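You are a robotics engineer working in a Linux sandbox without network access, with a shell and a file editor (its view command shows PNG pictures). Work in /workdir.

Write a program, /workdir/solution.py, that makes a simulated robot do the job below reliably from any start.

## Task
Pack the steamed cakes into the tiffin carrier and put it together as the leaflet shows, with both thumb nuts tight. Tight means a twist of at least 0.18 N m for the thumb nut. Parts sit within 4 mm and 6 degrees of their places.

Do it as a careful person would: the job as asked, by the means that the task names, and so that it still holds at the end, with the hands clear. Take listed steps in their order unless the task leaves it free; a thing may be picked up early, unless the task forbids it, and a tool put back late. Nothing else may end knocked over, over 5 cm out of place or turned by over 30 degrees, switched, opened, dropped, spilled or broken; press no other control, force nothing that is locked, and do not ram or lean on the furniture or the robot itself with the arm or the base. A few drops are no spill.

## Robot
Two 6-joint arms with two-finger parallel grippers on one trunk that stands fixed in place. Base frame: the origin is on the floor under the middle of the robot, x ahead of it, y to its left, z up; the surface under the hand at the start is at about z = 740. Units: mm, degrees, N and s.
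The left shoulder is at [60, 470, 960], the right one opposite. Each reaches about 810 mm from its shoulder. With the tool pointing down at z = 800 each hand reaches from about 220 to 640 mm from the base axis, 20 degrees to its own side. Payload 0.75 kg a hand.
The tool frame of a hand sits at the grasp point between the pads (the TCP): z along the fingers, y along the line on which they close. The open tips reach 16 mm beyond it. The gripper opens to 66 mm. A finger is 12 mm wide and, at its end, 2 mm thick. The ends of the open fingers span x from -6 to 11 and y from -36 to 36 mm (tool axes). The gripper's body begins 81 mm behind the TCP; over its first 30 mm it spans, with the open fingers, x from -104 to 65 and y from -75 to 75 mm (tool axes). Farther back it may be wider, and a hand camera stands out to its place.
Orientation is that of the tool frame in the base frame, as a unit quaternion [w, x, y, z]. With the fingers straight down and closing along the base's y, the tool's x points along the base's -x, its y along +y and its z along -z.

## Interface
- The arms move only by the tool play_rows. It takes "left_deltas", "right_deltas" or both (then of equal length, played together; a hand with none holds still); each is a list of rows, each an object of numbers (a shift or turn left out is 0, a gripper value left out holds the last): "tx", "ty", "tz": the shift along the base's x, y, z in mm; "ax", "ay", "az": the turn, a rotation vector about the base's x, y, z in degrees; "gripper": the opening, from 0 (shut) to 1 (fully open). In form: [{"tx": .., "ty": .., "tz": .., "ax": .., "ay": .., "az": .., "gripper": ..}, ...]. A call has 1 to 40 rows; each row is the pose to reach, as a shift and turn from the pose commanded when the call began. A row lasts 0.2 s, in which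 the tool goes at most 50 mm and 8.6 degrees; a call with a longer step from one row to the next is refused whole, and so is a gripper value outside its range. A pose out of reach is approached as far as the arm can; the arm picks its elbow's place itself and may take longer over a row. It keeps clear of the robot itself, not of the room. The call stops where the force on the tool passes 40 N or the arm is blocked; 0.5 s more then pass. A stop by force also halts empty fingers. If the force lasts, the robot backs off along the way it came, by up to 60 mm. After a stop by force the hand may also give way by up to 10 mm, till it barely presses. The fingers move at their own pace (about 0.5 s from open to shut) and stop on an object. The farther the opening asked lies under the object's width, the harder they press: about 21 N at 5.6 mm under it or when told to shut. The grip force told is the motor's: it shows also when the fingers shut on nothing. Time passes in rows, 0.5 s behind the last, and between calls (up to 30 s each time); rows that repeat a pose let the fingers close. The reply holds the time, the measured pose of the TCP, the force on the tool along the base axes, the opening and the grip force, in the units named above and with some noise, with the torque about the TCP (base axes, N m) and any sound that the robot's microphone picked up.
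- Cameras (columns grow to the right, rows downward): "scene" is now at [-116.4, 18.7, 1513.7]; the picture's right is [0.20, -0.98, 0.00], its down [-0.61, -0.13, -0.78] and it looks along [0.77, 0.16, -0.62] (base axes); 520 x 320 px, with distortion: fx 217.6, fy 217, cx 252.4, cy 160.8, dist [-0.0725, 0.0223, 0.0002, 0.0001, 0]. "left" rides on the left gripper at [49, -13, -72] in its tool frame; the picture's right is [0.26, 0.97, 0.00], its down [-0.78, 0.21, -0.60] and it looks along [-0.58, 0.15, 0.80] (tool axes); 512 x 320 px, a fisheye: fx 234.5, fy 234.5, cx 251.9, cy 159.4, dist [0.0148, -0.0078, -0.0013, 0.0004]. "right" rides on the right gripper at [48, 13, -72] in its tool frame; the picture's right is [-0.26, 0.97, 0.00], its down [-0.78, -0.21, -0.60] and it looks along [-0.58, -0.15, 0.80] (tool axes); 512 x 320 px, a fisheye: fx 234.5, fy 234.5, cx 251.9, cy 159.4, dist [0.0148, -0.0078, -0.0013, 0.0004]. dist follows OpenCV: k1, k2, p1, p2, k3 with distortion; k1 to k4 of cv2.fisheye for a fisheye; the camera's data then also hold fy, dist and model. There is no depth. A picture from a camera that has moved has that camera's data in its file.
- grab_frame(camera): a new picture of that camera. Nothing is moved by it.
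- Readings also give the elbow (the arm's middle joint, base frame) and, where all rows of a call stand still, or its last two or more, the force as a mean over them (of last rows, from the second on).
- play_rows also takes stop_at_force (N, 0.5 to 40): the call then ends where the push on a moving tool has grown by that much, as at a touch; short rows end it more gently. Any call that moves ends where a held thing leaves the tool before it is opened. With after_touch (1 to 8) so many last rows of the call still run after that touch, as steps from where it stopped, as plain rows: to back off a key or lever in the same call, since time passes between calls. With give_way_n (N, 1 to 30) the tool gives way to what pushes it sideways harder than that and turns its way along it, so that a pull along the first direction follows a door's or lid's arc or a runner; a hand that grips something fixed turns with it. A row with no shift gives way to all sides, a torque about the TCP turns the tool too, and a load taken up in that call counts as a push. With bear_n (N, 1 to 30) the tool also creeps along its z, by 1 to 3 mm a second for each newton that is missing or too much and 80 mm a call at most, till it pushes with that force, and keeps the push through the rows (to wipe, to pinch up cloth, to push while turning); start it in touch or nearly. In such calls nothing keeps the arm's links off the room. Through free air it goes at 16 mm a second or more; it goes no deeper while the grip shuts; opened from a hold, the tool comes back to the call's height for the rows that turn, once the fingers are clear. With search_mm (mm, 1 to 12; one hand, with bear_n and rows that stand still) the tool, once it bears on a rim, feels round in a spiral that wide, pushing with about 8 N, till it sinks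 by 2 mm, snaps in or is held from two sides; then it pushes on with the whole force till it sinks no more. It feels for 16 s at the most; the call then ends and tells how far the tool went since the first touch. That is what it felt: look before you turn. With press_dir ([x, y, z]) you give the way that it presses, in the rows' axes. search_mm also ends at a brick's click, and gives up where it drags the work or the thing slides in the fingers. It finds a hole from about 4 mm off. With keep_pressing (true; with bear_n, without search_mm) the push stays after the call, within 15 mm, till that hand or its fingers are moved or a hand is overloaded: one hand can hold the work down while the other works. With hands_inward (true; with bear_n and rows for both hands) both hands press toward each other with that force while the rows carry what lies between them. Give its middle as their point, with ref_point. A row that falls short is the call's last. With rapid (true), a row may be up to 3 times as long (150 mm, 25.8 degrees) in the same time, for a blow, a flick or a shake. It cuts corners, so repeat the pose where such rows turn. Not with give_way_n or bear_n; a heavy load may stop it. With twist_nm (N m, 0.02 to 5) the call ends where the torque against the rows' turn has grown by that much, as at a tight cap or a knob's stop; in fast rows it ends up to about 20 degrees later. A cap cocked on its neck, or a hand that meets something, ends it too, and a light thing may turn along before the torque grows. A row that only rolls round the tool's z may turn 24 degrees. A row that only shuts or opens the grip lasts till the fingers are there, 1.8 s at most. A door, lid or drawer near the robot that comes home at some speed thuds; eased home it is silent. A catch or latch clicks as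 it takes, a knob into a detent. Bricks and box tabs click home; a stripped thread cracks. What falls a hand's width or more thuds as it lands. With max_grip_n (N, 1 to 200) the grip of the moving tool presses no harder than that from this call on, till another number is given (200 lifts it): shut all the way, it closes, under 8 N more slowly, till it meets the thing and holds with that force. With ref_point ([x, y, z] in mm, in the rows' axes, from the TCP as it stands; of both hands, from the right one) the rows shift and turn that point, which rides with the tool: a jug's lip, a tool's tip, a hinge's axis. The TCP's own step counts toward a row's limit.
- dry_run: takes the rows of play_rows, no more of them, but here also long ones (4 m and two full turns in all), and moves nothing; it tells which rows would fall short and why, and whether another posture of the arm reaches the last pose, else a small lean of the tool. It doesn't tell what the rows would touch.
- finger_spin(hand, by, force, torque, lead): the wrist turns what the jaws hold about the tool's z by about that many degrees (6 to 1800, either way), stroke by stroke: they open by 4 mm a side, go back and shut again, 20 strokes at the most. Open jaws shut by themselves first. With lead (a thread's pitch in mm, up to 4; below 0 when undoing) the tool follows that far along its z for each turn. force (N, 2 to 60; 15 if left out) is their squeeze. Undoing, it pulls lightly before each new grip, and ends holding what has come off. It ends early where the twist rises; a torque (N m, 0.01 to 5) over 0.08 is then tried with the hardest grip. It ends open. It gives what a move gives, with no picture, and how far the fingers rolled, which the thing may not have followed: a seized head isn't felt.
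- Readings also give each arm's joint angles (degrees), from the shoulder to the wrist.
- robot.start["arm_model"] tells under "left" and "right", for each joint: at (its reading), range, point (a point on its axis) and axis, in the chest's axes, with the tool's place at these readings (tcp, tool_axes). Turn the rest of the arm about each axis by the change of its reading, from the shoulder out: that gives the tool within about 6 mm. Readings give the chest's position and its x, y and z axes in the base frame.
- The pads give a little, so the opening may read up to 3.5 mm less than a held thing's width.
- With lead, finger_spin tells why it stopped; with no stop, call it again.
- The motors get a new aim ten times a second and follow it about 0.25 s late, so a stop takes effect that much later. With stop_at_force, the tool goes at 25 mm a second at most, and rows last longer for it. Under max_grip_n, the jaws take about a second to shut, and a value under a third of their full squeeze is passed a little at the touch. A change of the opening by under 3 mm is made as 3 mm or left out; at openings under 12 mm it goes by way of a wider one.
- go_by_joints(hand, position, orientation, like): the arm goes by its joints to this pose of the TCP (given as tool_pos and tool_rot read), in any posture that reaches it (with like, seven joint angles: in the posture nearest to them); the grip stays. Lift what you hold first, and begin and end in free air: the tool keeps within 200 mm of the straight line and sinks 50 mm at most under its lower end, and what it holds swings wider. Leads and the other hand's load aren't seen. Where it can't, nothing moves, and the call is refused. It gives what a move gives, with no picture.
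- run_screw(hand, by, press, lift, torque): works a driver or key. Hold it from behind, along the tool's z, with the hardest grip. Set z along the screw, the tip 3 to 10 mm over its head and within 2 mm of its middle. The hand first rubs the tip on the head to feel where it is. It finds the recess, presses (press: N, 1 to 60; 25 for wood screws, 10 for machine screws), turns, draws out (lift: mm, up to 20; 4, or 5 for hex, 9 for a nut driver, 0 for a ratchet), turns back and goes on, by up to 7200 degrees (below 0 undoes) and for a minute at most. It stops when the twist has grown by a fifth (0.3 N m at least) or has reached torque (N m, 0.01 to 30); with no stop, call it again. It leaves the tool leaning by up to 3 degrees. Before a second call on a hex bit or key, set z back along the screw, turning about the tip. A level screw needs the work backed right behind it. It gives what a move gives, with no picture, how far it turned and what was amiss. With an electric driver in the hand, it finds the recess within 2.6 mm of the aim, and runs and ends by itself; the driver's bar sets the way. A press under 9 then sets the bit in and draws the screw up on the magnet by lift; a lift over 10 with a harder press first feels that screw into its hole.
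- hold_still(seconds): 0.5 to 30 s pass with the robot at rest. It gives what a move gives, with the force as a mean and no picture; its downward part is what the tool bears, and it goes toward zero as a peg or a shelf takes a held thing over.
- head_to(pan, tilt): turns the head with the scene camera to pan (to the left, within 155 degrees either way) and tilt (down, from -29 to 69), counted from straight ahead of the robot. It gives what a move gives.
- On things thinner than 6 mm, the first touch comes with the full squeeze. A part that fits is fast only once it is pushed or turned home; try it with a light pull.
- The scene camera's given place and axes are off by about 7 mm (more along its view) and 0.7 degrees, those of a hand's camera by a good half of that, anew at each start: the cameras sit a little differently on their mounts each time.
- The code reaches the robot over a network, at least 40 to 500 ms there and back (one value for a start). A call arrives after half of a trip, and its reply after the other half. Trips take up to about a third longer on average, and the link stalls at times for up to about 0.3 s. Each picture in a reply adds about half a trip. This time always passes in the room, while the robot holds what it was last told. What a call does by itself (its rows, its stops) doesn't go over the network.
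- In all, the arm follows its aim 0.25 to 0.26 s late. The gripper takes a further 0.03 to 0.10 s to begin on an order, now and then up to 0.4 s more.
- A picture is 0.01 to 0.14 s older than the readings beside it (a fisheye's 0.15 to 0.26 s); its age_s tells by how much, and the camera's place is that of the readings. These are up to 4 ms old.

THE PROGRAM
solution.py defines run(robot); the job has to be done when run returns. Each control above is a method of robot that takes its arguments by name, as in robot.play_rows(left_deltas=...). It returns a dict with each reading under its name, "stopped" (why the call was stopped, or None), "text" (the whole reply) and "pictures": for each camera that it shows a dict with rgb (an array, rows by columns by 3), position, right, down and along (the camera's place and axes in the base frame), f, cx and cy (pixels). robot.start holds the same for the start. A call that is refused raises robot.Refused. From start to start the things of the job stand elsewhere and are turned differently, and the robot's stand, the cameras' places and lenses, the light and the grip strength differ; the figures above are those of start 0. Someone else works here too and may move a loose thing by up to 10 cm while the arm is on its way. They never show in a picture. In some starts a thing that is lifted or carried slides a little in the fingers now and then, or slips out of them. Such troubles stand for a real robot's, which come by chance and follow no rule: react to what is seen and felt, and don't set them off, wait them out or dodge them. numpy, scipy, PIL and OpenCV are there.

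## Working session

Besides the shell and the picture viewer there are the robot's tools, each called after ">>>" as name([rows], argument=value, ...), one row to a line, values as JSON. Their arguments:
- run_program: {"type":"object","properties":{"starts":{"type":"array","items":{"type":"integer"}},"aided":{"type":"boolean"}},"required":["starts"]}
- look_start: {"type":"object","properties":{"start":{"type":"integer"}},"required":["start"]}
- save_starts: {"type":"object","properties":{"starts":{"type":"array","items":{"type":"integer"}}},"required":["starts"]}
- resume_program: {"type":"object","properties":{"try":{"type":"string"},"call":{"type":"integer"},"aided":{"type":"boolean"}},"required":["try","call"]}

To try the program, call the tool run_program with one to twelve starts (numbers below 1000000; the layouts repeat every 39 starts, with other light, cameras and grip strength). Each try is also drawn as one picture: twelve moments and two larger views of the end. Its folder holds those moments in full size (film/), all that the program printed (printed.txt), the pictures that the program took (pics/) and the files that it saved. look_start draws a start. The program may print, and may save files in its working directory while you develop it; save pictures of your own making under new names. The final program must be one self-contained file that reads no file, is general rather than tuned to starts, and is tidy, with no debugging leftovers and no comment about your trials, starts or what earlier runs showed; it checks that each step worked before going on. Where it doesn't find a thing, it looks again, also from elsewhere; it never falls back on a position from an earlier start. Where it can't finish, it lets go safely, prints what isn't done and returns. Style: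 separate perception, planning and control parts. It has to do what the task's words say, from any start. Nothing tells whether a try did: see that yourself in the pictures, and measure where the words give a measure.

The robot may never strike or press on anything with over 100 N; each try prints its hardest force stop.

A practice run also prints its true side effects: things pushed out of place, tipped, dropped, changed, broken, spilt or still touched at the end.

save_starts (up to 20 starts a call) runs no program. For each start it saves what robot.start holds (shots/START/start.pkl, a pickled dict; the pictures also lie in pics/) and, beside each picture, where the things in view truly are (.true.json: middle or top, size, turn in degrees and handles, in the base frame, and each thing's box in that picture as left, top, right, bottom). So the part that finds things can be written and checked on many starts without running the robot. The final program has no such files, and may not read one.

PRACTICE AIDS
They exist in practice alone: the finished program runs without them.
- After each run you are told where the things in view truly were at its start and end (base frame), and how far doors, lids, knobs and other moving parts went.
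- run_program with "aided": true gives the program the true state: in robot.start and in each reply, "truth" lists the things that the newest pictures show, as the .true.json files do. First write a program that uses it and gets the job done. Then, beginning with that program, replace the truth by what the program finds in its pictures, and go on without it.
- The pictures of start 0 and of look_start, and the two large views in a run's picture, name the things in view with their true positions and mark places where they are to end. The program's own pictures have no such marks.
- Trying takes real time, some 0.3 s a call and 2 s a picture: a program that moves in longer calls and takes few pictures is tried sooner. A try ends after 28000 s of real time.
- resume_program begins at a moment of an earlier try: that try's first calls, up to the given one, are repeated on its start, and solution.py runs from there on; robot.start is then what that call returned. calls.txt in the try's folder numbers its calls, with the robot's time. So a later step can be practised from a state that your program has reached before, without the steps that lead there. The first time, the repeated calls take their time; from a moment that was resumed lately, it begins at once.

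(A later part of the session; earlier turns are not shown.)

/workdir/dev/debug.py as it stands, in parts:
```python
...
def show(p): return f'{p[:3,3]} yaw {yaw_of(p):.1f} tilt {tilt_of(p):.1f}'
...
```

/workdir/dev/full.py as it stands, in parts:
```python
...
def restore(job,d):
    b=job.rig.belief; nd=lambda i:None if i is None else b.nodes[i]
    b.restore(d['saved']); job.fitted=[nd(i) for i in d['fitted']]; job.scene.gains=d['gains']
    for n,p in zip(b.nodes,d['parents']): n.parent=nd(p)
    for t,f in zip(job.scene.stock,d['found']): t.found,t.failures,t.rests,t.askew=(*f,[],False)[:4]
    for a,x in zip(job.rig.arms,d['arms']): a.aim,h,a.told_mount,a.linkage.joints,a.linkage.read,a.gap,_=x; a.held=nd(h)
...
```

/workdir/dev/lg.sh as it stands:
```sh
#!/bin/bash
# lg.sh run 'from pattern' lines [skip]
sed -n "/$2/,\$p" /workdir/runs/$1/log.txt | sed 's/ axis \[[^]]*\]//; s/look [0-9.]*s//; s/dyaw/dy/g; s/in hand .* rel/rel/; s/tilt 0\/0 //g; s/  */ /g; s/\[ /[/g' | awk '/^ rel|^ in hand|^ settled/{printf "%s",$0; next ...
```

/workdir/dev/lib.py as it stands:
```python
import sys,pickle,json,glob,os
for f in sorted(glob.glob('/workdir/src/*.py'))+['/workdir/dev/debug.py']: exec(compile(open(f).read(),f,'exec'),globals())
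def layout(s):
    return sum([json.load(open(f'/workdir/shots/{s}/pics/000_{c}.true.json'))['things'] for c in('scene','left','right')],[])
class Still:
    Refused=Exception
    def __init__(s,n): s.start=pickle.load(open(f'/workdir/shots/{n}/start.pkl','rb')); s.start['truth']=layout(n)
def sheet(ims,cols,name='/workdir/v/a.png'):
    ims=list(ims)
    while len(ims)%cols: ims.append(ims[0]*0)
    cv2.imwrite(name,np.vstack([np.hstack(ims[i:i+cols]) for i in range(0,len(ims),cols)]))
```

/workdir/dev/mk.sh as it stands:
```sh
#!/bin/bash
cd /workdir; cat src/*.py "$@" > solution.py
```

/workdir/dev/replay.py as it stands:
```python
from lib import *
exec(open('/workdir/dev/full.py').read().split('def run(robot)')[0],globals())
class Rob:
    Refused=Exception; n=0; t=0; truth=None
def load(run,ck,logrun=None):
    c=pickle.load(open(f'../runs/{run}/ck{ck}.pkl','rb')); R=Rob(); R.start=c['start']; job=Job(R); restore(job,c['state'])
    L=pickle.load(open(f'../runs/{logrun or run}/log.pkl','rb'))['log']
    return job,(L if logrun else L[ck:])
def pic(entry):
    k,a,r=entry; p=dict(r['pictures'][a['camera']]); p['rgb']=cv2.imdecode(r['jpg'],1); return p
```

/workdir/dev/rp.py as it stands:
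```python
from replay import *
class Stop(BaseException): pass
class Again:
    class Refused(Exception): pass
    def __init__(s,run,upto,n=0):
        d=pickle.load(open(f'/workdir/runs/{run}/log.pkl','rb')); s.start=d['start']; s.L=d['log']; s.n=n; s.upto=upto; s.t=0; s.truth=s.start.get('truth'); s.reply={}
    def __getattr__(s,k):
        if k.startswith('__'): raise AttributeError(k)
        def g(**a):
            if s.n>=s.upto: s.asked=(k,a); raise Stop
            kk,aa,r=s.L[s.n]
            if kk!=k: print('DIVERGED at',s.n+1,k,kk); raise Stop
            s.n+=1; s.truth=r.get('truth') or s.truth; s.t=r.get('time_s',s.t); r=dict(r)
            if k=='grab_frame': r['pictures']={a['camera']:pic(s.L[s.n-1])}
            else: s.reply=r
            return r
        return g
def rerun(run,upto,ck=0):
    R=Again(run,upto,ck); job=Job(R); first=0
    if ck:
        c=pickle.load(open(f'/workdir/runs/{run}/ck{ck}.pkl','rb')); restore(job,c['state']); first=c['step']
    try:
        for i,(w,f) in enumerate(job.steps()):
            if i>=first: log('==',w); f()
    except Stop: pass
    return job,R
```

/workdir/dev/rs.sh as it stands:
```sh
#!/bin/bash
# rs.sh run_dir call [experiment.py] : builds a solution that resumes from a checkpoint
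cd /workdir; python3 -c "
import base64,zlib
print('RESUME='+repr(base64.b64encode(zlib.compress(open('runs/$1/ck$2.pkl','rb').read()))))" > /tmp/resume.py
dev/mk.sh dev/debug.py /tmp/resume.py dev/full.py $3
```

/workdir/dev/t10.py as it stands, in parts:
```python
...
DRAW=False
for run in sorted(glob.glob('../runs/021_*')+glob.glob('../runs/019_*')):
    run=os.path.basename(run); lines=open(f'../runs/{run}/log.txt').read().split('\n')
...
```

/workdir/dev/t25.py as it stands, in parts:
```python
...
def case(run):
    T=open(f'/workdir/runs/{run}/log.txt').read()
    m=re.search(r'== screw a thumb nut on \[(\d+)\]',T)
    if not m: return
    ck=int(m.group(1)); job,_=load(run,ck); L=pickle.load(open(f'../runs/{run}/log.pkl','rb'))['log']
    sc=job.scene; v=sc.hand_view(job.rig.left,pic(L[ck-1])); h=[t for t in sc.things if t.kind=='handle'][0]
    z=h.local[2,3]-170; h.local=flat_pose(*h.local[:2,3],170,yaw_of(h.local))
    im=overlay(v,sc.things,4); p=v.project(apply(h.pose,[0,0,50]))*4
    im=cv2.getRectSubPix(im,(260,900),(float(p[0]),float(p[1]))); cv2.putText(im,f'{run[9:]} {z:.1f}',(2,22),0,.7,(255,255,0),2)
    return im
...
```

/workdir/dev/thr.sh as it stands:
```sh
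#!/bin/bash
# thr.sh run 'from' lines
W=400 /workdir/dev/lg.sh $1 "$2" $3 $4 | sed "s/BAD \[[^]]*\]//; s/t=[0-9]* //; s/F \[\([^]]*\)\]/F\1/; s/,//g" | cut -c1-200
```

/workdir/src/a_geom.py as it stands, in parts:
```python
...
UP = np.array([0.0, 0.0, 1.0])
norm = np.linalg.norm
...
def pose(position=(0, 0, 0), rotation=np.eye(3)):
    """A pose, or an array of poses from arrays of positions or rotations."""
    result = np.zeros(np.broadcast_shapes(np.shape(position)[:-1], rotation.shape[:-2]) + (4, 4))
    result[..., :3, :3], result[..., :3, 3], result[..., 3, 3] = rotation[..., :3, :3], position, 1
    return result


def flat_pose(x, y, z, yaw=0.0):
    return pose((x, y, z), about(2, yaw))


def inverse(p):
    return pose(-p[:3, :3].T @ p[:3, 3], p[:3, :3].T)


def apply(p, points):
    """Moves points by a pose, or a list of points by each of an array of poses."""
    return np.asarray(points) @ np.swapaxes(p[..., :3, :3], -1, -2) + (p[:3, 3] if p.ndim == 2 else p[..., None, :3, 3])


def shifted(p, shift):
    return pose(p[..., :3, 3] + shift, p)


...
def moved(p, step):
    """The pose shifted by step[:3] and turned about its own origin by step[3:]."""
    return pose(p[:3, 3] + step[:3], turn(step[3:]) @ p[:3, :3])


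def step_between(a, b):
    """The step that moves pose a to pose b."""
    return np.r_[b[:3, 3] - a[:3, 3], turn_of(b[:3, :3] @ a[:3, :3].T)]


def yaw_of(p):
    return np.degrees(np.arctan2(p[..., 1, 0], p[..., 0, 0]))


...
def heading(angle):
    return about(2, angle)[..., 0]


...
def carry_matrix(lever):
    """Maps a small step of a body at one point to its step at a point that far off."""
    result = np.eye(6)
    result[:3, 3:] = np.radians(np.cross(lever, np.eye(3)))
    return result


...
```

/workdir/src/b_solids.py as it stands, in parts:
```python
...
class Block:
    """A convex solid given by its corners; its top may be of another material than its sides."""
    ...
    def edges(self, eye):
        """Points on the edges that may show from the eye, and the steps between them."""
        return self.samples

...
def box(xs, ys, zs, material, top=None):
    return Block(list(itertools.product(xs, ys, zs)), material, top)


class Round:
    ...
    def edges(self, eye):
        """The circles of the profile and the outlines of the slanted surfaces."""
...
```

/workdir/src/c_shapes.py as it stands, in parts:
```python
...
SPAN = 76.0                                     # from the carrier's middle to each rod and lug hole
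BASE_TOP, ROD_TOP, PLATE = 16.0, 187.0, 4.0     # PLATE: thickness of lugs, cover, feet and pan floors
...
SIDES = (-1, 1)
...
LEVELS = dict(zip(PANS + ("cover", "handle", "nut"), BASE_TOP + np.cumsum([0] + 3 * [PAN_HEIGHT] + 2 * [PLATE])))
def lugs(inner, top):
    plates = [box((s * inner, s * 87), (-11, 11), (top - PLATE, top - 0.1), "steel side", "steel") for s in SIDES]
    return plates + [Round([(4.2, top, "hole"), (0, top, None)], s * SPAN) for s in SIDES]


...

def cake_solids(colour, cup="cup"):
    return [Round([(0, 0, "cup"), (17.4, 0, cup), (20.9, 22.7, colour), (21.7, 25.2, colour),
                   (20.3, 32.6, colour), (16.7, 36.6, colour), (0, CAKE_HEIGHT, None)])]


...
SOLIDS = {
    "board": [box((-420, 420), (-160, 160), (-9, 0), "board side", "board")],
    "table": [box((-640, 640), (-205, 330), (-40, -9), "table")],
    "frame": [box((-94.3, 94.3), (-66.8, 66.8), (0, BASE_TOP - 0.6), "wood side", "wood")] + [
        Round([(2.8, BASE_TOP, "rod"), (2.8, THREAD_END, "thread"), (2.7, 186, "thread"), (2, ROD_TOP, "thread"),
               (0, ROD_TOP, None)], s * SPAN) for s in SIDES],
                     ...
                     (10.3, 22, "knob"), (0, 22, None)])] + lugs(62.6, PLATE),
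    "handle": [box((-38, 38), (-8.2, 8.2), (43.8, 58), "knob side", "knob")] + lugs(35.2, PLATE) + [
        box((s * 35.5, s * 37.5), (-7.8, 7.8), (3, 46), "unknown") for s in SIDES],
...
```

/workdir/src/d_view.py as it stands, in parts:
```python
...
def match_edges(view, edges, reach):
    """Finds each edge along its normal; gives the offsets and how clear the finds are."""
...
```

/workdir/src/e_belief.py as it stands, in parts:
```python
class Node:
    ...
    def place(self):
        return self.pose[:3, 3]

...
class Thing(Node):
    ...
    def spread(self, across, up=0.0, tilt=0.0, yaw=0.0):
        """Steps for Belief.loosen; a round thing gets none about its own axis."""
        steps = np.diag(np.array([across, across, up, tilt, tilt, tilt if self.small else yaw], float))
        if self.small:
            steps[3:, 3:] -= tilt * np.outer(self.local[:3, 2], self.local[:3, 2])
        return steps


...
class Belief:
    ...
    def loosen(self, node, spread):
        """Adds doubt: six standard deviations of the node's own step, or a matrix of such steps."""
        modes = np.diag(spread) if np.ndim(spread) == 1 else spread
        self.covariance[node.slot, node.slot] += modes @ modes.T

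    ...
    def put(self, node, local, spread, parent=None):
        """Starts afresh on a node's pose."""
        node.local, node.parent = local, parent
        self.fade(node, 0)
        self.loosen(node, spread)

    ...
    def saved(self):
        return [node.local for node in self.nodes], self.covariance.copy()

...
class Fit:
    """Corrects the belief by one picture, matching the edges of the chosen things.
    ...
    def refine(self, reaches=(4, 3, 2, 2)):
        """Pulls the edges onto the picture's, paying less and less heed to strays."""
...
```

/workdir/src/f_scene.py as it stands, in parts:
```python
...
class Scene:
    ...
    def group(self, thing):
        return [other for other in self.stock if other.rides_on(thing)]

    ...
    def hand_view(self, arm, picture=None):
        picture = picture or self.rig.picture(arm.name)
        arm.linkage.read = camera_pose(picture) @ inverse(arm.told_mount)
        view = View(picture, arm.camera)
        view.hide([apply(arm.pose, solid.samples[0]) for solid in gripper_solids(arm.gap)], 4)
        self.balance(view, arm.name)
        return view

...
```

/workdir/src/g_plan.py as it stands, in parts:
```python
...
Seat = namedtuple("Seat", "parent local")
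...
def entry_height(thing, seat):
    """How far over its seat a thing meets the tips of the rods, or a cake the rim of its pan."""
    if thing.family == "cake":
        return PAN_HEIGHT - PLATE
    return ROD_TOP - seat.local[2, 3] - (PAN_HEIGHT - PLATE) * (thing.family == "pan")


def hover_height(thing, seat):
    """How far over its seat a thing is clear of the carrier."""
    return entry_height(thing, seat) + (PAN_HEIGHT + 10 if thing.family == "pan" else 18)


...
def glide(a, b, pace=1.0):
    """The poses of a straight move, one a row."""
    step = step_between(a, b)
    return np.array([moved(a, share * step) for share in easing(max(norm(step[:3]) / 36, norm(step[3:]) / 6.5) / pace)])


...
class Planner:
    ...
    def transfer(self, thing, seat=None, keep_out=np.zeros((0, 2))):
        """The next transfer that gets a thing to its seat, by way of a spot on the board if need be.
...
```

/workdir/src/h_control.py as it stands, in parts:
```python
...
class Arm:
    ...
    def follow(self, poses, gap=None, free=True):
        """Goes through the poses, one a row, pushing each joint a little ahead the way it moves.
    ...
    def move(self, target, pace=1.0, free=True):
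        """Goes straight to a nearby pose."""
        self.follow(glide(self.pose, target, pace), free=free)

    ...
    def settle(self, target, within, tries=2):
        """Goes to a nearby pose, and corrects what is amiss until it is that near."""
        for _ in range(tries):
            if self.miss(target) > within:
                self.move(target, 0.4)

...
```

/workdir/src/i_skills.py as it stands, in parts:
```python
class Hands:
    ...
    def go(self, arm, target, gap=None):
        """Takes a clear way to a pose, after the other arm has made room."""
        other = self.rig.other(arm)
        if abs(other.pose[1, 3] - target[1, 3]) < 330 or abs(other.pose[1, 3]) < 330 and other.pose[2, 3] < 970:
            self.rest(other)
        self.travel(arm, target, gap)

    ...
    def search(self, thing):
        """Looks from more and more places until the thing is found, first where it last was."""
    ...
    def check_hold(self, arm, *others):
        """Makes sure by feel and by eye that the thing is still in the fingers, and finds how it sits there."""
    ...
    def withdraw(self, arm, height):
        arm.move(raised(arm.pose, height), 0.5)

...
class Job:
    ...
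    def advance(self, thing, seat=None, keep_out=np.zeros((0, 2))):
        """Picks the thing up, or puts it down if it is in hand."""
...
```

View /workdir/v/a.png

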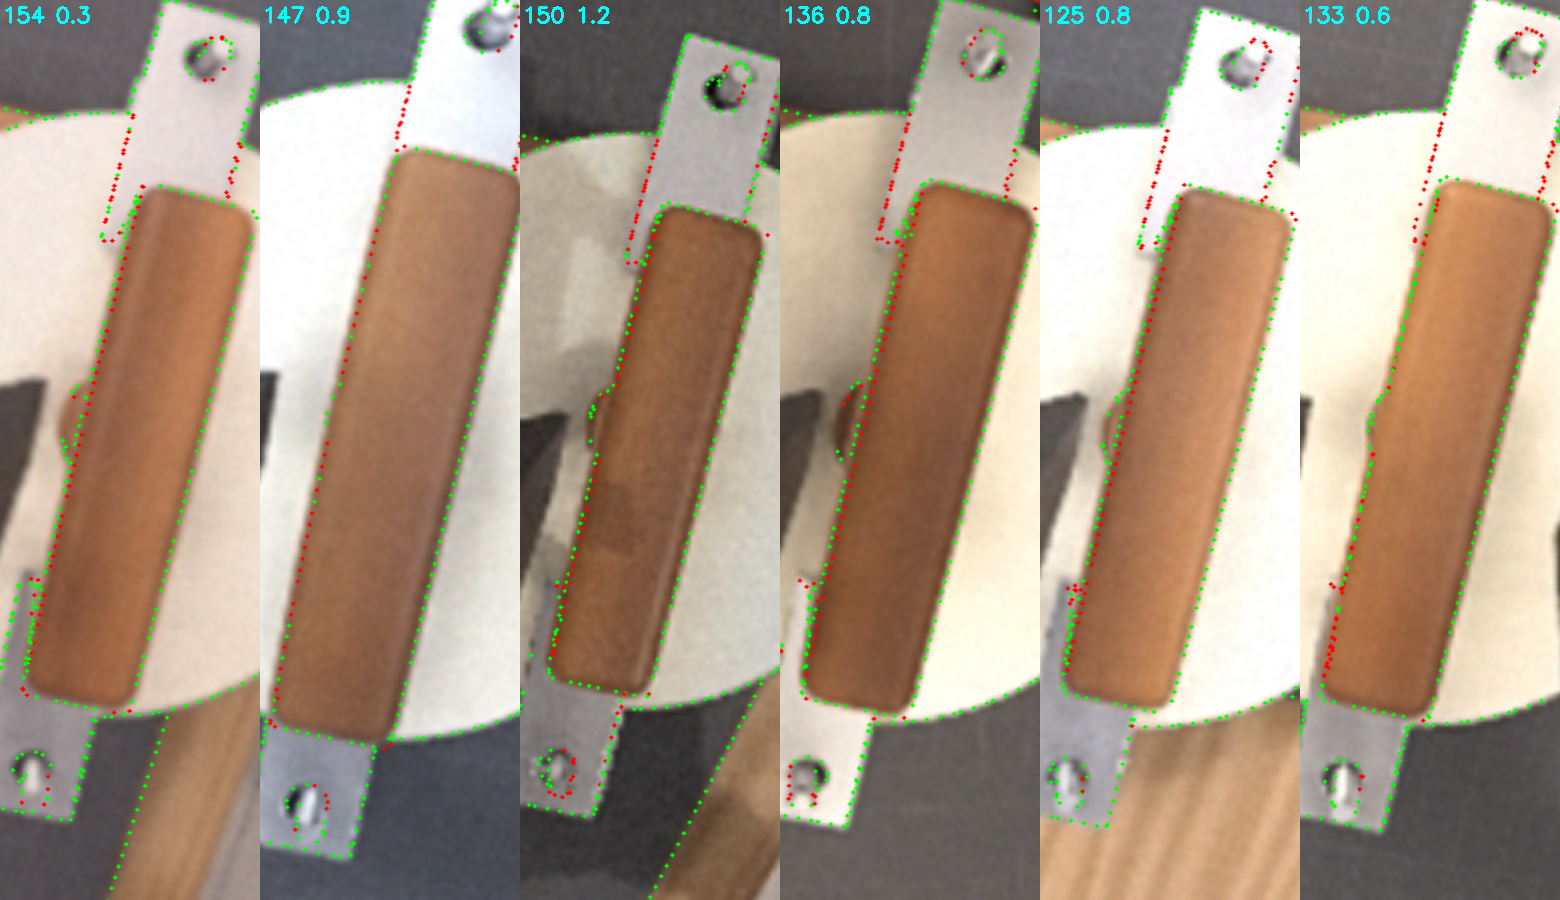

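```bash
cd /workdir; python3 - <<'E'
def sub(f,a,b):
    s=open(f).read(); assert s.count(a)==1,(f,a,s.count(a)); open(f,'w').write(s.replace(a,b))
sub('src/c_shapes.py','(43.8, 58), "knob side", "knob")]','(43.8, 58), "knob")]')
E
cd dev; cat > t26.py <<'E'
from rp import *
import replay as _r; _r.LOUD=True; _r.DRAW=False; import lib as _l; _l.LOUD=True; _l.DRAW=False
job,R=rerun(sys.argv[1],int(sys.argv[2]),int(sys.argv[3]))
E
OMP_NUM_THREADS=1 python3 t26.py 025_start147 392 374 | grep -v "in hand\|settled"| cut -c1-150; ls ../runs/025_start154/ck6* ; OMP_NUM_THREADS=1 python3 t26.py 025_start154 664 641 | grep -v "in hand\|settled"| cut -c1-150
```

```text
== put the handle on
  PLAN handle [390.5 184.4 777.5] yaw -90.1 tilt 0.7 left held -> seat [505.6 251.3 919. ] yaw 89.5 tilt 0.0 cost 0.9 lean 22>22 (0.0s)
  [377] t=741 look 0.4s frame 82 0.98 true[ 4 -1  0] tilt 0/0 dyaw -1; handle 191 0.65 true[ 4 -1  0] tilt 0/1 dyaw -1; 
  [379] t=743 look 0.4s frame 91 1.00 true[ 4 -1  0] tilt 0/0 dyaw -1; handle 192 0.62 true[ 4 -1  1] tilt 0/1 dyaw -1; 
  [383] t=748 look 0.5s frame 116 0.91 true[ 4 -1  0] tilt 0/0 dyaw -1; handle 186 0.58 true[ 5 -1  0] tilt 1/0 dyaw -1; 
  [385] t=750 look 0.4s frame 134 0.93 true[ 4 -1  0] tilt 0/0 dyaw -0; handle 187 0.56 true[ 5 -1  0] tilt 0/1 dyaw -0; 
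   THREADED
  [388] t=755 look 0.5s frame 170 0.93 true[ 4 -1  0] tilt 0/0 dyaw -0; handle 283 0.80 true[ 5 -1  3] tilt 1/0 dyaw -0; 
Trying again: the handle does not sit right.
  PLAN handle [506.6 249.4 922.4] yaw 89.5 tilt 1.4 left pick -> seat [505.7 250.9 919. ] yaw 89.6 tilt 0.0 cost 0.7 lean 23>22 (0.0s)
  [390] t=757 look 0.5s handle 301 0.84 true[ 5 -1  4] tilt 2/0 dyaw -0; 
   TAKE handle True gap 17.0
../runs/025_start154/ck603.pkl
../runs/025_start154/ck613.pkl
../runs/025_start154/ck621.pkl
../runs/025_start154/ck633.pkl
../runs/025_start154/ck641.pkl
../runs/025_start154/ck667.pkl
../runs/025_start154/ck679.pkl
../runs/025_start154/ck686.pkl
== put the handle on
  PLAN handle [625.  432.8 775.8] yaw -60.1 tilt 1.2 left held -> seat [463.2 189.6 919. ] yaw -87.8 tilt 0.0 cost 0.5 lean 22>22 (0.0s)
  [643] t=1224 look 0.3s frame 90 0.98 true[9 0 0] tilt 0/0 dyaw 0; handle 176 0.78 true[ 9 -1  0] tilt 0/1 dyaw 0; 
  [645] t=1225 look 0.3s frame 111 0.98 true[9 0 0] tilt 0/0 dyaw 0; handle 156 0.73 true[ 9 -1  0] tilt 0/1 dyaw 0; 
  [649] t=1230 look 0.4s frame 127 0.84 true[9 0 0] tilt 0/0 dyaw 0; handle 162 0.70 true[9 0 0] tilt 3/3 dyaw 0; 
  [651] t=1236 look 0.4s frame 128 0.91 true[9 0 0] tilt 0/0 dyaw 0; handle 142 0.65 true[ 8 -1  0] tilt 4/5 dyaw -0; 
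  [653] t=1238 look 0.4s frame 112 0.97 true[9 0 0] tilt 0/0 dyaw 0; handle 147 0.73 true[ 9 -1  0] tilt 4/4 dyaw -0; 
DIVERGED at 656 play_rows grab_frame
```

```bash
cd /workdir/dev; cat > t27.py <<'E'
from replay import *
import re, lib as _l; _l.DRAW=False
cases=[]
for run in sorted(glob.glob('../runs/025_*'))+sorted(glob.glob('../runs/021_*')):
    run=os.path.basename(run); T=open(f'/workdir/runs/{run}/log.txt').read()
    m=re.search(r'== screw a thumb nut on \[(\d+)\]',T)
    if not m: continue
    ck=int(m.group(1)); job,_=load(run,ck); L=pickle.load(open(f'../runs/{run}/log.pkl','rb'))['log']
    sc=job.scene; v=sc.hand_view(job.rig.left,pic(L[ck-1])); h=[t for t in sc.things if t.kind=='handle'][0]
    cases.append((run,job,v,h,job.rig.belief.saved()))
rest=SOLIDS['handle'][1:]
def model(w,c,l,top=58,bot=44):
    sec=[(s*w,z) for s in SIDES for z in (bot+c,top-c)]+([(s*(w-c),z) for s in SIDES for z in (bot,top)] if c else [])
    return [Block([(x*l,y,z) for x in SIDES for y,z in sec],'knob')]+rest
for w,c,l in [(8.2,0,38),(8.5,0,37.7),(8.7,1.5,38),(9,2,38),(9,2,37.5),(9,2.8,38),(9,2.8,37.5),(9.3,2.5,37.5)]:
    SOLIDS['handle']=model(w,c,l); out=[]
    for run,job,v,h,sv in cases:
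        b=job.rig.belief; b.restore(sv); b.put(h,flat_pose(0,0,170,180*round(yaw_of(h.local)/180)),h.spread(1.2,2.5,2,0.7),job.scene.frame)
        f=Fit(b,v,job.scene.things,[h]).search().refine(); off,cl=match_edges(v,f.edges,2); k=f.edges['piece']%20==0
        out.append((h.local[2,3]-170,f.good[k].mean(),np.sqrt(np.mean(off[k&f.good]**2))))
    out=np.array(out); print(w,c,l,out[:,0],f'good {out[:,1].mean():.3f} rms {out[:,2].mean():.3f}',flush=True)
E
OMP_NUM_THREADS=1 python3 t27.py
```

```text
8.2 0 38 [1.3 1.  0.8 0.6 0.6 0.8 1.2 0.8 1.1 0.3 0.7 0.6 1.1 1.3 0.7 0.9] good 0.776 rms 0.440
8.5 0 37.7 [1.6 0.9 0.8 1.  0.9 0.7 1.6 1.2 1.6 0.3 0.7 0.8 1.5 1.5 0.8 0.9] good 0.908 rms 0.362
8.7 1.5 38 [1.3 0.7 0.8 0.7 0.6 0.6 1.3 0.8 1.2 0.1 0.5 0.6 1.1 1.2 0.6 0.4] good 0.908 rms 0.388
9 2 38 [ 1.1  0.7  0.2  0.4 -0.1  0.3  1.   0.3  0.8 -0.5 -0.1  0.2  0.9  0.8  0.4  0.8] good 0.891 rms 0.483
9 2 37.5 [1.3 0.7 0.4 0.4 0.4 0.6 1.1 0.7 0.8 0.  0.3 0.4 1.2 1.2 0.4 1.1] good 0.892 rms 0.532
9 2.8 38 [ 1.   0.7  0.2  0.4  0.4  0.4  0.9  0.5  0.9 -0.2  0.1  0.2  0.9  0.8  0.4  0.1] good 0.915 rms 0.423
9 2.8 37.5 [1.3 0.8 0.7 0.5 0.3 0.6 1.2 1.  0.9 0.  0.4 0.4 1.2 1.1 0.5 0.8] good 0.928 rms 0.481
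9.3 2.5 37.5 [1.4 0.8 1.  0.5 0.8 0.8 1.3 1.  1.  0.3 0.6 0.6 1.2 1.4 0.6 1.1] good 0.648 rms 0.533
```

```bash
cd /workdir; python3 - <<'E'
def sub(f,a,b):
    s=open(f).read(); assert s.count(a)==1,(f,a,s.count(a)); open(f,'w').write(s.replace(a,b))
sub('src/c_shapes.py','''    "handle": [box((-38, 38), (-8.2, 8.2), (43.8, 58), "knob")] + lugs(35.2, PLATE) + [
        box((s * 35.5, s * 37.5), (-7.8, 7.8), (3, 46), "unknown") for s in SIDES],
''','''    "handle": handle_solids(),
''')
sub('src/c_shapes.py','''def cake_solids(''','''def handle_solids():
    section = [(s * y, z) for s in SIDES for y, z in ((6.6, 44), (8.9, 46.3), (8.9, 55.7), (6.6, 58))]
    legs = [box((s * 35.5, s * 37.5), (-7.8, 7.8), (3, 46), "unknown") for s in SIDES]
    return [Block([(s * 38, y, z) for s in SIDES for y, z in section], "knob")] + lugs(35.2, PLATE) + legs


def cake_solids(''')
E
cd dev; OMP_NUM_THREADS=1 python3 t26.py 025_start147 392 374 | grep -v "in hand\|settled"| cut -c1-150
```

```text
== put the handle on
  PLAN handle [390.5 184.4 777.5] yaw -90.1 tilt 0.7 left held -> seat [505.6 251.3 919. ] yaw 89.5 tilt 0.0 cost 0.9 lean 22>22 (0.0s)
  [377] t=741 look 0.4s frame 82 0.98 true[ 4 -1  0] tilt 0/0 dyaw -1; handle 182 0.76 true[ 3 -1  0] tilt 1/1 dyaw -1; 
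  [379] t=743 look 0.4s frame 89 1.00 true[ 4 -1  0] tilt 0/0 dyaw -1; handle 184 0.74 true[ 3 -1  0] tilt 1/1 dyaw -1; 
  [383] t=748 look 0.5s frame 115 0.90 true[ 4 -1  0] tilt 0/0 dyaw -1; handle 181 0.72 true[ 5 -2 -1] tilt 0/0 dyaw -1; 
  [385] t=750 look 0.5s frame 133 0.93 true[ 4 -1  0] tilt 0/0 dyaw -0; handle 179 0.70 true[ 4 -1  0] tilt 1/1 dyaw -1; 
   THREADED
  [388] t=755 look 0.5s frame 167 0.95 true[ 4 -1  0] tilt 0/0 dyaw -0; handle 267 0.85 true[ 4 -1  0] tilt 0/0 dyaw -1; 
   SITS handle off [1.  0.6 0.1] tilt 0.4 true[ 4 -1  0] tilt 0/0 dyaw -1
== screw a thumb nut on
  PLAN nut [274.4 165.6 745.9] yaw 116.9 tilt 43.0 left pick -> park [368.6 203.3 749.9] yaw -90.0 tilt 9.0 cost 19.5 lean 7>36 (8.1s)
DIVERGED at 390 play_rows grab_frame
```

```bash
cd /workdir; cat > dev/x6.py <<'E'
def stir(arm,aim,top,bottom,size,rows=36,period=6,yaw=0):
    shares=np.linspace(0,1,rows+1)[1:]; angle=360/period*np.arange(rows); env=np.minimum(1,6*np.minimum(shares,1-shares))
    poses=shifted(np.array([aim(h) for h in top+(bottom-top)*shares]),size*env[:,None]*heading(angle))
    arm.follow(poses,free=False)
def experiment(job,R):
    H=job.hands; arm=job.rig.left; thing=arm.held; sc=job.scene; seat=Seat(sc.frame,pose(LEVELS[thing.kind]*UP))
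    tr=job.planner.transfer(thing,seat); local=inverse(seat.parent.pose)@tr.goal; entry,hover=entry_height(thing,seat),hover_height(thing,seat)
    aim=lambda h:H.aim(arm,seat.parent.pose@local,h); holes=[(s*SPAN,0,0) for s in SIDES]
    look=lambda:H.check_hold(arm,sc.frame)
    def lag(goal):
        H.belief.loosen(thing,carry_matrix(thing.local[:3,3])[:,3:]*[0.7,2,0.5]); look()
        return (apply(thing.pose,holes)-apply(aim(goal)@thing.local,holes))[:,2].max()
    H.go(arm,aim(hover)); look(); arm.follow(np.concatenate([glide(arm.pose,aim(hover-5),0.5),glide(aim(hover-5),aim(entry+7),0.4)]))
    res=[]
    for k,size in enumerate(SIZES):
        look(); arm.settle(aim(entry+5),0.9); out=[]
        for c in (entry,entry-16):
            if size:
                arm.move(aim(c+3),0.12,free=False); stir(arm,aim,c+3,c-7,size)
            else: arm.move(aim(c-9),0.12,free=False)
            out.append(round(float(lag(c-7 if size else c-9)),1))
            if out[-1]>4.5: break
        print(size,out,show(inverse(sc.frame.pose)@thing.pose),'frame',sc.frame.place[:2])
        H.withdraw(arm,aim(entry+9)[2,3]-arm.pose[2,3])
SIZES=[0,2,3,0,2,3,0,2,3]
E
dev/rs.sh 025_start154 45 dev/x6.py
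```

```text
(no output)
```

>>> resume_program(try="025_start154", call=45, aided=true)

```text
start 154: the program ran to its end; ended at 280 s after 79 calls; force stops 0; side effects: none; picture: runs/027_start154/film.png
truly, at the start (base frame, mm): tiffin frame middle [600.0, 185.0, 842.0], turned -90.0 degrees; green tiffin pan middle [625.0, 403.0, 774.0], turned -90.0 degrees; green steamed cake middle [471.0, 514.0, 768.0], turned -14.0 degrees; green steamed cake middle [543.0, -228.0, 768.0], turned 62.0 degrees; yellow tiffin pan middle [625.0, -33.0, 774.0], turned -90.0 degrees; brown steamed cake middle [417.0, 619.0, 764.0], turned -144.0 degrees; brown steamed cake middle [646.0, -204.0, 768.0], turned 110.0 degrees; pink tiffin pan middle [471.0, 386.0, 774.0], turned -91.0 degrees; pink steamed cake middle [617.0, 620.0, 764.0], turned 42.0 degrees; pink steamed cake middle [356.0, -181.0, 760.0], turned -83.0 degrees; tiffin cover middle [451.0, -26.0, 760.0], turned -11.0 degrees; carrying handle middle [487.0, 185.0, 778.0], turned -90.0 degrees; thumb nut middle [392.0, 91.0, 756.0], turned -29.0 degrees; thumb nut middle [438.0, 117.0, 756.0], turned 4.0 degrees; black work board middle [545.0, 185.0, 744.0], turned -90.0 degrees; prayer mat middle [570.0, -395.0, 742.0], its own corners [[392.0, -277.0, 741.0], [392.0, -516.0, 741.0], [749.0, -519.0, 741.0], [749.0, -271.0, 741.0]], 100% lying open
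truly, at the end (base frame, mm): tiffin frame middle [601.0, 185.0, 842.0], turned -90.0 degrees; green tiffin pan middle [639.0, 465.0, 774.0], turned -45.0 degrees; green steamed cake middle [471.0, 514.0, 768.0], turned -14.0 degrees; green steamed cake middle [543.0, -228.0, 768.0], turned 62.0 degrees; yellow tiffin pan middle [625.0, -33.0, 774.0], turned -90.0 degrees; brown steamed cake middle [417.0, 620.0, 764.0], turned -144.0 degrees; brown steamed cake middle [646.0, -204.0, 768.0], turned 110.0 degrees; pink tiffin pan middle [471.0, 386.0, 774.0], turned -91.0 degrees; pink steamed cake middle [617.0, 620.0, 764.0], turned 42.0 degrees; pink steamed cake middle [356.0, -181.0, 760.0], turned -83.0 degrees; tiffin cover middle [451.0, -26.0, 760.0], turned -11.0 degrees; carrying handle middle [487.0, 185.0, 778.0], turned -90.0 degrees; thumb nut middle [392.0, 91.0, 756.0], turned -29.0 degrees; thumb nut middle [438.0, 117.0, 756.0], turned 3.0 degrees; prayer mat middle [570.0, -395.0, 742.0], its own corners [[392.0, -277.0, 741.0], [392.0, -516.0, 741.0], [749.0, -519.0, 741.0], [749.0, -271.0, 741.0]], 100% lying open
0 [10.3] [ -0.4   6.2 142.2] yaw 0.5 tilt 2.5 frame [617.3 189.9]
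2 [8.2] [ -0.8   3.2 142. ] yaw 0.6 tilt 1.3 frame [617.1 189.7]
3 [8.2] [ -0.9   2.1 142. ] yaw 0.6 tilt 1.0 frame [617.  189.8]
0 [10.3] [  1.7   7.2 142.1] yaw 0.8 tilt 3.3 frame [617.  189.5]
2 [8.2] [  0.8   4.1 142. ] yaw 0.3 tilt 1.1 frame [616.6 189.6]
3 [2.5, 1.1] [  0.    0.2 118.4] yaw 0.5 tilt 0.5 frame [615.8 189.7]
0 [10.3] [  0.2   5.6 142.2] yaw 0.8 tilt 2.9 frame [616.  189.5]
2 [1.2, 0.9] [  1.6   0.8 118.4] yaw 0.4 tilt 0.5 frame [616.1 189.8]
3 [-0.2, 2.2] [  0.7  -0.3 119.7] yaw 0.3 tilt 0.4 frame [616.6 189.7]
The carrier is packed and put together, and both thumb nuts are tight.
robot 280s real 384s cpu 9s calls 124 gp/l:7
```

```bash
cd /workdir; dev/thr.sh 025_start154 'fit \[686' 21 | sed 's/frame [0-9]* [0-9.]* //; s/yaw [-0-9.]* //' | cut -c1-150; echo; grep -n "PLAN nut.*held -> seat" -A1 runs/025_start135/log.txt | grep fit;  grep -n "PLAN nut.*held -> seat" -A1 runs/025_start133/log.txt | grep fit
```

```text
 -- fit [686]
 [688] true[9 -1 0] dy 0; nut 54 0.72 true[8 0 0] tilt 0/0;  rel [-73.6 -1.1 205.5] tilt 0.1 F4.5 -2.4 0.0
 [690] true[9 -1 0] dy 0; nut 54 0.72 true[8 -1 0] tilt 0/0;  rel [-76.3 0.2 195.8] tilt 0.2 F0.9 0.7 -0.9 settled [0.3 0.6 1.8 -0. -0.2 0.1]
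 [693] true[9 -1 0] dy 0; nut 53 0.72 true[8 0 1] tilt 0/1;  rel [-75.8 1. 187.1] tilt 0.4 F1.4 -1.0 2.5
 [695] true[9 -1 0] dy 0; nut 53 0.75 true[8 0 1] tilt 1/1;  rel [-77. 0.1 193.4] tilt 0.6 F-0.5 0.7 -2.3 settled [-0.3 0.5 0.3 0.2 0.2 0.2]
 [698] true[9 -1 0] dy 0; nut 53 0.68 true[8 0 0] tilt 0/4;  rel [-74.6 0.6 186.5] tilt 0.5 F4.6 -2.6 7.3
 [700] true[9 -1 0] dy 0; nut 52 0.69 true[8 0 0] tilt 0/4;  rel [-74.7 1.2 192.6] tilt 0.3 F1.2 -0.7 -2.0 settled [0.5 0.5 0.2 0.1 -0.1 0.1]
 [703] true[9 -1 0] dy 0; nut 55 0.49 true[9 0 0] tilt 0/9;  rel [-73. 1.2 185.5] tilt 0.5 F3.5 -2.4 4.6
 [705] true[10 -2 0] dy 0; nut 51 0.61 true[8 0 -1] tilt 0/9;  rel [-72.8 -0.9 193.7] tilt 0.4 F0.3 -0.2 -1.7 settled [0.3 -0. -0.4 0.1 -0. 0.1]
 [709] true[9 -1 0] dy 0; nut 54 0.61 true[8 0 0] tilt 0/10;  rel [-74.4 3.6 186.1] tilt 0.5 F-1.3 0.8 5.6
 [711] true[9 -1 0] dy 0; nut 52 0.60 true[9 0 0] tilt 1/11;  rel [-75.4 3.2 191.3] tilt 0.6 F-4.4 2.7 -4.0 settled [0.5 -1. 1. -0. -0.2 0.1]
 [715] true[10 -2 0] dy 0; nut 54 0.67 true[8 0 0] tilt 9/10;  rel [-75.4 3.1 186.6] tilt 9.5 F1.5 -1.6 4.7
 [717] true[10 -2 0] dy 1; nut 50 0.72 true[8 0 0] tilt 10/10;  rel [-75.5 3.2 192.6] tilt 10.0 F0.8 -1.3 -1.5 settled [-0.1 -0.1 1.2 0.1 -0.1 -0.2]
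 [720] true[10 -1 0] dy 0; nut 55 0.53 true[8 -1 0] tilt 1/2;  rel [-74.7 0.6 186.2] tilt 0.5 F2.8 -2.3 2.4
 [722] true[10 -1 0] dy 0; nut 59 0.46 true[8 -1 0] tilt 0/2;  rel [-75.3 -0.5 194.7] tilt 0.3 F-5.0 2.9 -2.1 settled [-0.8 0.8 0.4 0.1 0. 0.1]
 [726] true[10 -2 0] dy 0; nut 55 0.51 true[7 -1 0] tilt 1/2;  rel [-74.9 3. 186. ] tilt 0.6 F4.9 -2.2 2.6
 [728] true[10 -2 0] dy 0; nut 59 0.54 true[7 1 -3] tilt 7/2;  rel [-76.7 3.7 190.4] tilt 6.8 F2.7 -0.8 -1.3 settled [2.3 -0.6 0.2 -0.2 -0.3 0.1]
 [732] true[10 -1 0] dy 1; nut 56 0.70 true[9 1 3] tilt 26/6;  rel [-77.9 0.1 189.8] tilt 25.8 F-1.1 0.0 -0.9
 [734] true[10 -2 0] dy 0; nut 56 0.68 true[9 0 3] tilt 27/6;  rel [-79.4 -1. 197.1] tilt 26.8 F1.1 -0.4 -1.7 settled [-0.2 -0.4 -0.2 0.2 0.1 -0.1]
 [738] true[10 -1 0] dy 0; nut 57 0.65 true[8 0 2] tilt 1/29;  rel [-72. -0.4 188.8] tilt 0.8 F0.5 0.3 6.4
PRINT Trying again: the nut does not go down the rods.

395-  -- fit [406]
481-  -- fit [575]
563-  -- fit [684]
384-  -- fit [376]
480-  -- fit [591]
```

```bash
cd /workdir; grep -n "^==" runs/025_start136/log.txt | head -3; grep "PLAN nut" runs/025_start136/log.txt | cut -c1-150; cat > dev/x7.py <<'E'
def stir(arm,target,size):
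    start=arm.pose; step=step_between(start,target); rows=int(norm(step[:3])/0.25); shares=np.linspace(0,1,rows+1)[1:]
    radius=size*np.interp(shares,[0,0.25,0.85,1],[0,0.3,1,0])
    arm.follow(shifted(np.array([moved(start,s*step) for s in shares]),radius[:,None]*heading(60*np.arange(rows))),free=False)
def experiment(job,R):
    H=job.hands; arm=job.rig.left; sc=job.scene; seat=min((Seat(sc.frame,pose((s*SPAN,0,LEVELS['nut']))) for s in SIDES),key=lambda s:norm((sc.frame.pose@s.local)[:3,3]-arm.chain.shoulder))
    thing=min((t for t in sc.things if t.kind=='nut'),key=lambda t:norm(t.place-arm.chain.shoulder))
    for _ in range(5):
        tr=job.planner.transfer(thing,seat)
        if arm.held is thing and tr.seat: break
        job.advance(thing,seat)
    local=inverse(seat.parent.pose)@tr.goal; entry,hover=entry_height(thing,seat),hover_height(thing,seat)
    aim=lambda h:H.aim(arm,seat.parent.pose@local,h)
    look=lambda:H.check_hold(arm,sc.frame)
    H.go(arm,aim(hover)); look(); arm.follow(np.concatenate([glide(arm.pose,aim(hover-5),0.5),glide(aim(hover-5),aim(entry+7),0.4)]))
    for size,off in TRIALS:
        off=np.r_[off,0]
        look(); arm.settle(shifted(aim(entry+5),off),0.9); goal=entry-5.5
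        if size: stir(arm,shifted(aim(goal),off),size)
        else: arm.move(shifted(aim(goal),off),0.12,free=False)
        look(); d=step_between(aim(goal)@thing.local,thing.pose)[:3]
        print(size,off[:2],d,[(x['tilt'],x['centre'][2]) for x in R.truth if 'nut' in x['name'] and x['centre'][2]>900],'frame',sc.frame.place)
        H.withdraw(arm,aim(entry+9)[2,3]-arm.pose[2,3])
TRIALS=[(2.5,(0,0)),(2.5,(1.8,0)),(2.5,(0,1.8)),(2.5,(-1.8,0)),(2.5,(0,-1.8)),(1.5,(1.8,0)),(1.5,(0,1.8)),(1.5,(-1.8,0)),(1.5,(0,-1.8)),(0,(0,0)),(0,(1.8,0)),(0,(0,1.8)),(0,(-1.8,0)),(0,(0,-1.8))]
E
ls runs/025_start136/ck?.pkl runs/025_start136/ck??.pkl
```

```text
1:== find the things [0] t=0
23:== put the green pan on the frame [10] t=27
49:== bring the frame within reach [35] t=80
  PLAN nut [292.7 109.8 749.8] yaw 147.1 tilt 3.2 left pick -> seat [528.8 313.2 923. ] yaw 86.3 tilt 0.0 cost 6.2 lean 3>0 (0.2s)
  PLAN nut [293.1 105.8 777.4] yaw -105.0 tilt 0.1 left held -> seat [528.9 313.3 923. ] yaw 86.1 tilt 0.0 cost 4.3 lean 1>1 (0.0s)
  PLAN nut [591.  390.4 749. ] yaw 0.0 tilt 0.0 left pick -> park [503.1 483.3 749. ] yaw 90.0 tilt 0.0 cost 15.2 lean 36>36 (3.8s)
  PLAN nut [589.9 390.6 778.2] yaw 135.6 tilt 0.7 left held -> park [533.  444.6 749.9] yaw 90.0 tilt 9.0 cost 14.0 lean 35>26 (3.4s)
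  PLAN nut [533.9 444.9 749. ] yaw 89.9 tilt 0.0 left pick -> seat [490.3 173.3 923. ] yaw -108.2 tilt 0.0 cost 5.8 lean 0>0 (0.2s)
  PLAN nut [535.5 445.6 780.3] yaw 45.3 tilt 0.4 left held -> seat [490.3 173.4 923. ] yaw 81.7 tilt 0.0 cost 3.5 lean 0>0 (0.0s)
runs/025_start136/ck0.pkl
runs/025_start136/ck10.pkl
runs/025_start136/ck17.pkl
runs/025_start136/ck35.pkl
runs/025_start136/ck48.pkl
runs/025_start136/ck54.pkl
runs/025_start136/ck64.pkl
runs/025_start136/ck86.pkl
runs/025_start136/ck98.pkl
```

```bash
cd /workdir; dev/rs.sh 025_start136 48 dev/x7.py
```

```text
(no output)
```

>>> resume_program(try="025_start136", call=48, aided=true)

```text
start 136: the program ran to its end; ended at 316 s after 119 calls; force stops 0; side effects: none; picture: runs/028_start136/film.png
truly, at the start (base frame, mm): tiffin frame middle [543.0, 204.0, 842.0], turned -104.0 degrees; green tiffin pan middle [591.0, 557.0, 774.0], turned -16.0 degrees; green steamed cake middle [326.0, 541.0, 768.0], turned 58.0 degrees; green steamed cake middle [432.0, -176.0, 768.0], turned 37.0 degrees; yellow tiffin pan middle [525.0, -33.0, 774.0], turned -90.0 degrees; brown steamed cake middle [445.0, 550.0, 768.0], turned -90.0 degrees; brown steamed cake middle [503.0, -219.0, 768.0], turned -172.0 degrees; pink tiffin pan middle [367.0, 403.0, 774.0], turned -90.0 degrees; pink steamed cake middle [382.0, 623.0, 763.0], turned 30.0 degrees; pink steamed cake middle [309.0, -190.0, 768.0], turned -174.0 degrees; tiffin cover middle [358.0, 2.0, 760.0], turned -4.0 degrees; carrying handle middle [387.0, 185.0, 778.0], turned -90.0 degrees; thumb nut middle [593.0, 392.0, 756.0], turned 179.0 degrees; thumb nut middle [295.0, 111.0, 756.0], turned -116.0 degrees; black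 work board middle [445.0, 185.0, 744.0], turned -90.0 degrees; prayer mat middle [470.0, -395.0, 742.0], its own corners [[292.0, -277.0, 741.0], [292.0, -516.0, 741.0], [649.0, -518.0, 741.0], [649.0, -271.0, 741.0]], 100% lying open
truly, at the end (base frame, mm): tiffin frame middle [512.0, 246.0, 842.0], turned -103.0 degrees; green tiffin pan middle [512.0, 247.0, 790.0], turned 78.0 degrees; green steamed cake middle [326.0, 541.0, 768.0], turned 58.0 degrees; green steamed cake middle [432.0, -176.0, 768.0], turned 37.0 degrees; yellow tiffin pan middle [525.0, -33.0, 774.0], turned -90.0 degrees; brown steamed cake middle [445.0, 550.0, 768.0], turned -90.0 degrees; brown steamed cake middle [503.0, -219.0, 768.0], turned -172.0 degrees; pink tiffin pan middle [367.0, 403.0, 774.0], turned -90.0 degrees; pink steamed cake middle [382.0, 623.0, 763.0], turned 31.0 degrees; pink steamed cake middle [309.0, -190.0, 768.0], turned -174.0 degrees; tiffin cover middle [358.0, 2.0, 760.0], turned -4.0 degrees; carrying handle middle [387.0, 185.0, 778.0], turned -90.0 degrees; thumb nut middle [593.0, 392.0, 756.0], turned 179.0 degrees; thumb nut middle [515.0, 455.0, 756.0], turned -98.0 degrees; prayer mat middle [470.0, -395.0, 742.0], its own corners [[292.0, -277.0, 741.0], [292.0, -516.0, 741.0], [649.0, -518.0, 741.0], [649.0, -271.0, 741.0]], 100% lying open; black work board middle [445.0, 185.0, 744.0], turned -90.0 degrees
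2.5 [0 0] [-0.4  0.3  1.1] [(0, 939.0)] frame [511.1 239.9 749. ]
2.5 [1.8 0. ] [5.4 0.5 5.4] [(1, 943.0)] frame [510.9 240.1 749. ]
2.5 [0.  1.8] [-0.4  3.7  5. ] [(1, 943.0)] frame [511.  240.2 749. ]
2.5 [-1.8  0. ] [-1.  -0.2  0.5] [(0, 938.0)] frame [510.6 240.6 749. ]
2.5 [ 0.  -1.8] [ 0.9 -0.  -1.4] [(0, 936.0)] frame [510.8 241.1 749. ]
1.5 [1.8 0. ] [ 3.9 -1.1  5.6] [(2, 943.0)] frame [510.6 242.3 749. ]
1.5 [0.  1.8] [2.2 2.  5.6] [(1, 943.0)] frame [510.7 244.  749. ]
1.5 [-1.8  0. ] [-0.5  0.1  1. ] [(1, 939.0)] frame [510.6 244.2 749. ]
1.5 [ 0.  -1.8] [-0.3 -0.1  0.2] [(0, 938.0)] frame [510.5 244.2 749. ]
0 [0 0] [0.8 1.6 5.2] [(1, 943.0)] frame [510.6 244.3 749. ]
0 [1.8 0. ] [ 4.7 -0.2  5.2] [(0, 943.0)] frame [510.6 244.6 749. ]
0 [0.  1.8] [0.7 2.8 5.2] [(0, 943.0)] frame [510.6 244.5 749. ]
0 [-1.8  0. ] [-1.6  0.8  5.1] [(0, 943.0)] frame [510.7 244.5 749. ]
0 [ 0.  -1.8] [ 1.1 -2.   5.1] [(0, 943.0)] frame [510.6 244.5 749. ]
The carrier is packed and put together, and both thumb nuts are tight.
robot 316s real 502s cpu 15s calls 167 nut/l:6 nut/l:6 nut/l:6
```

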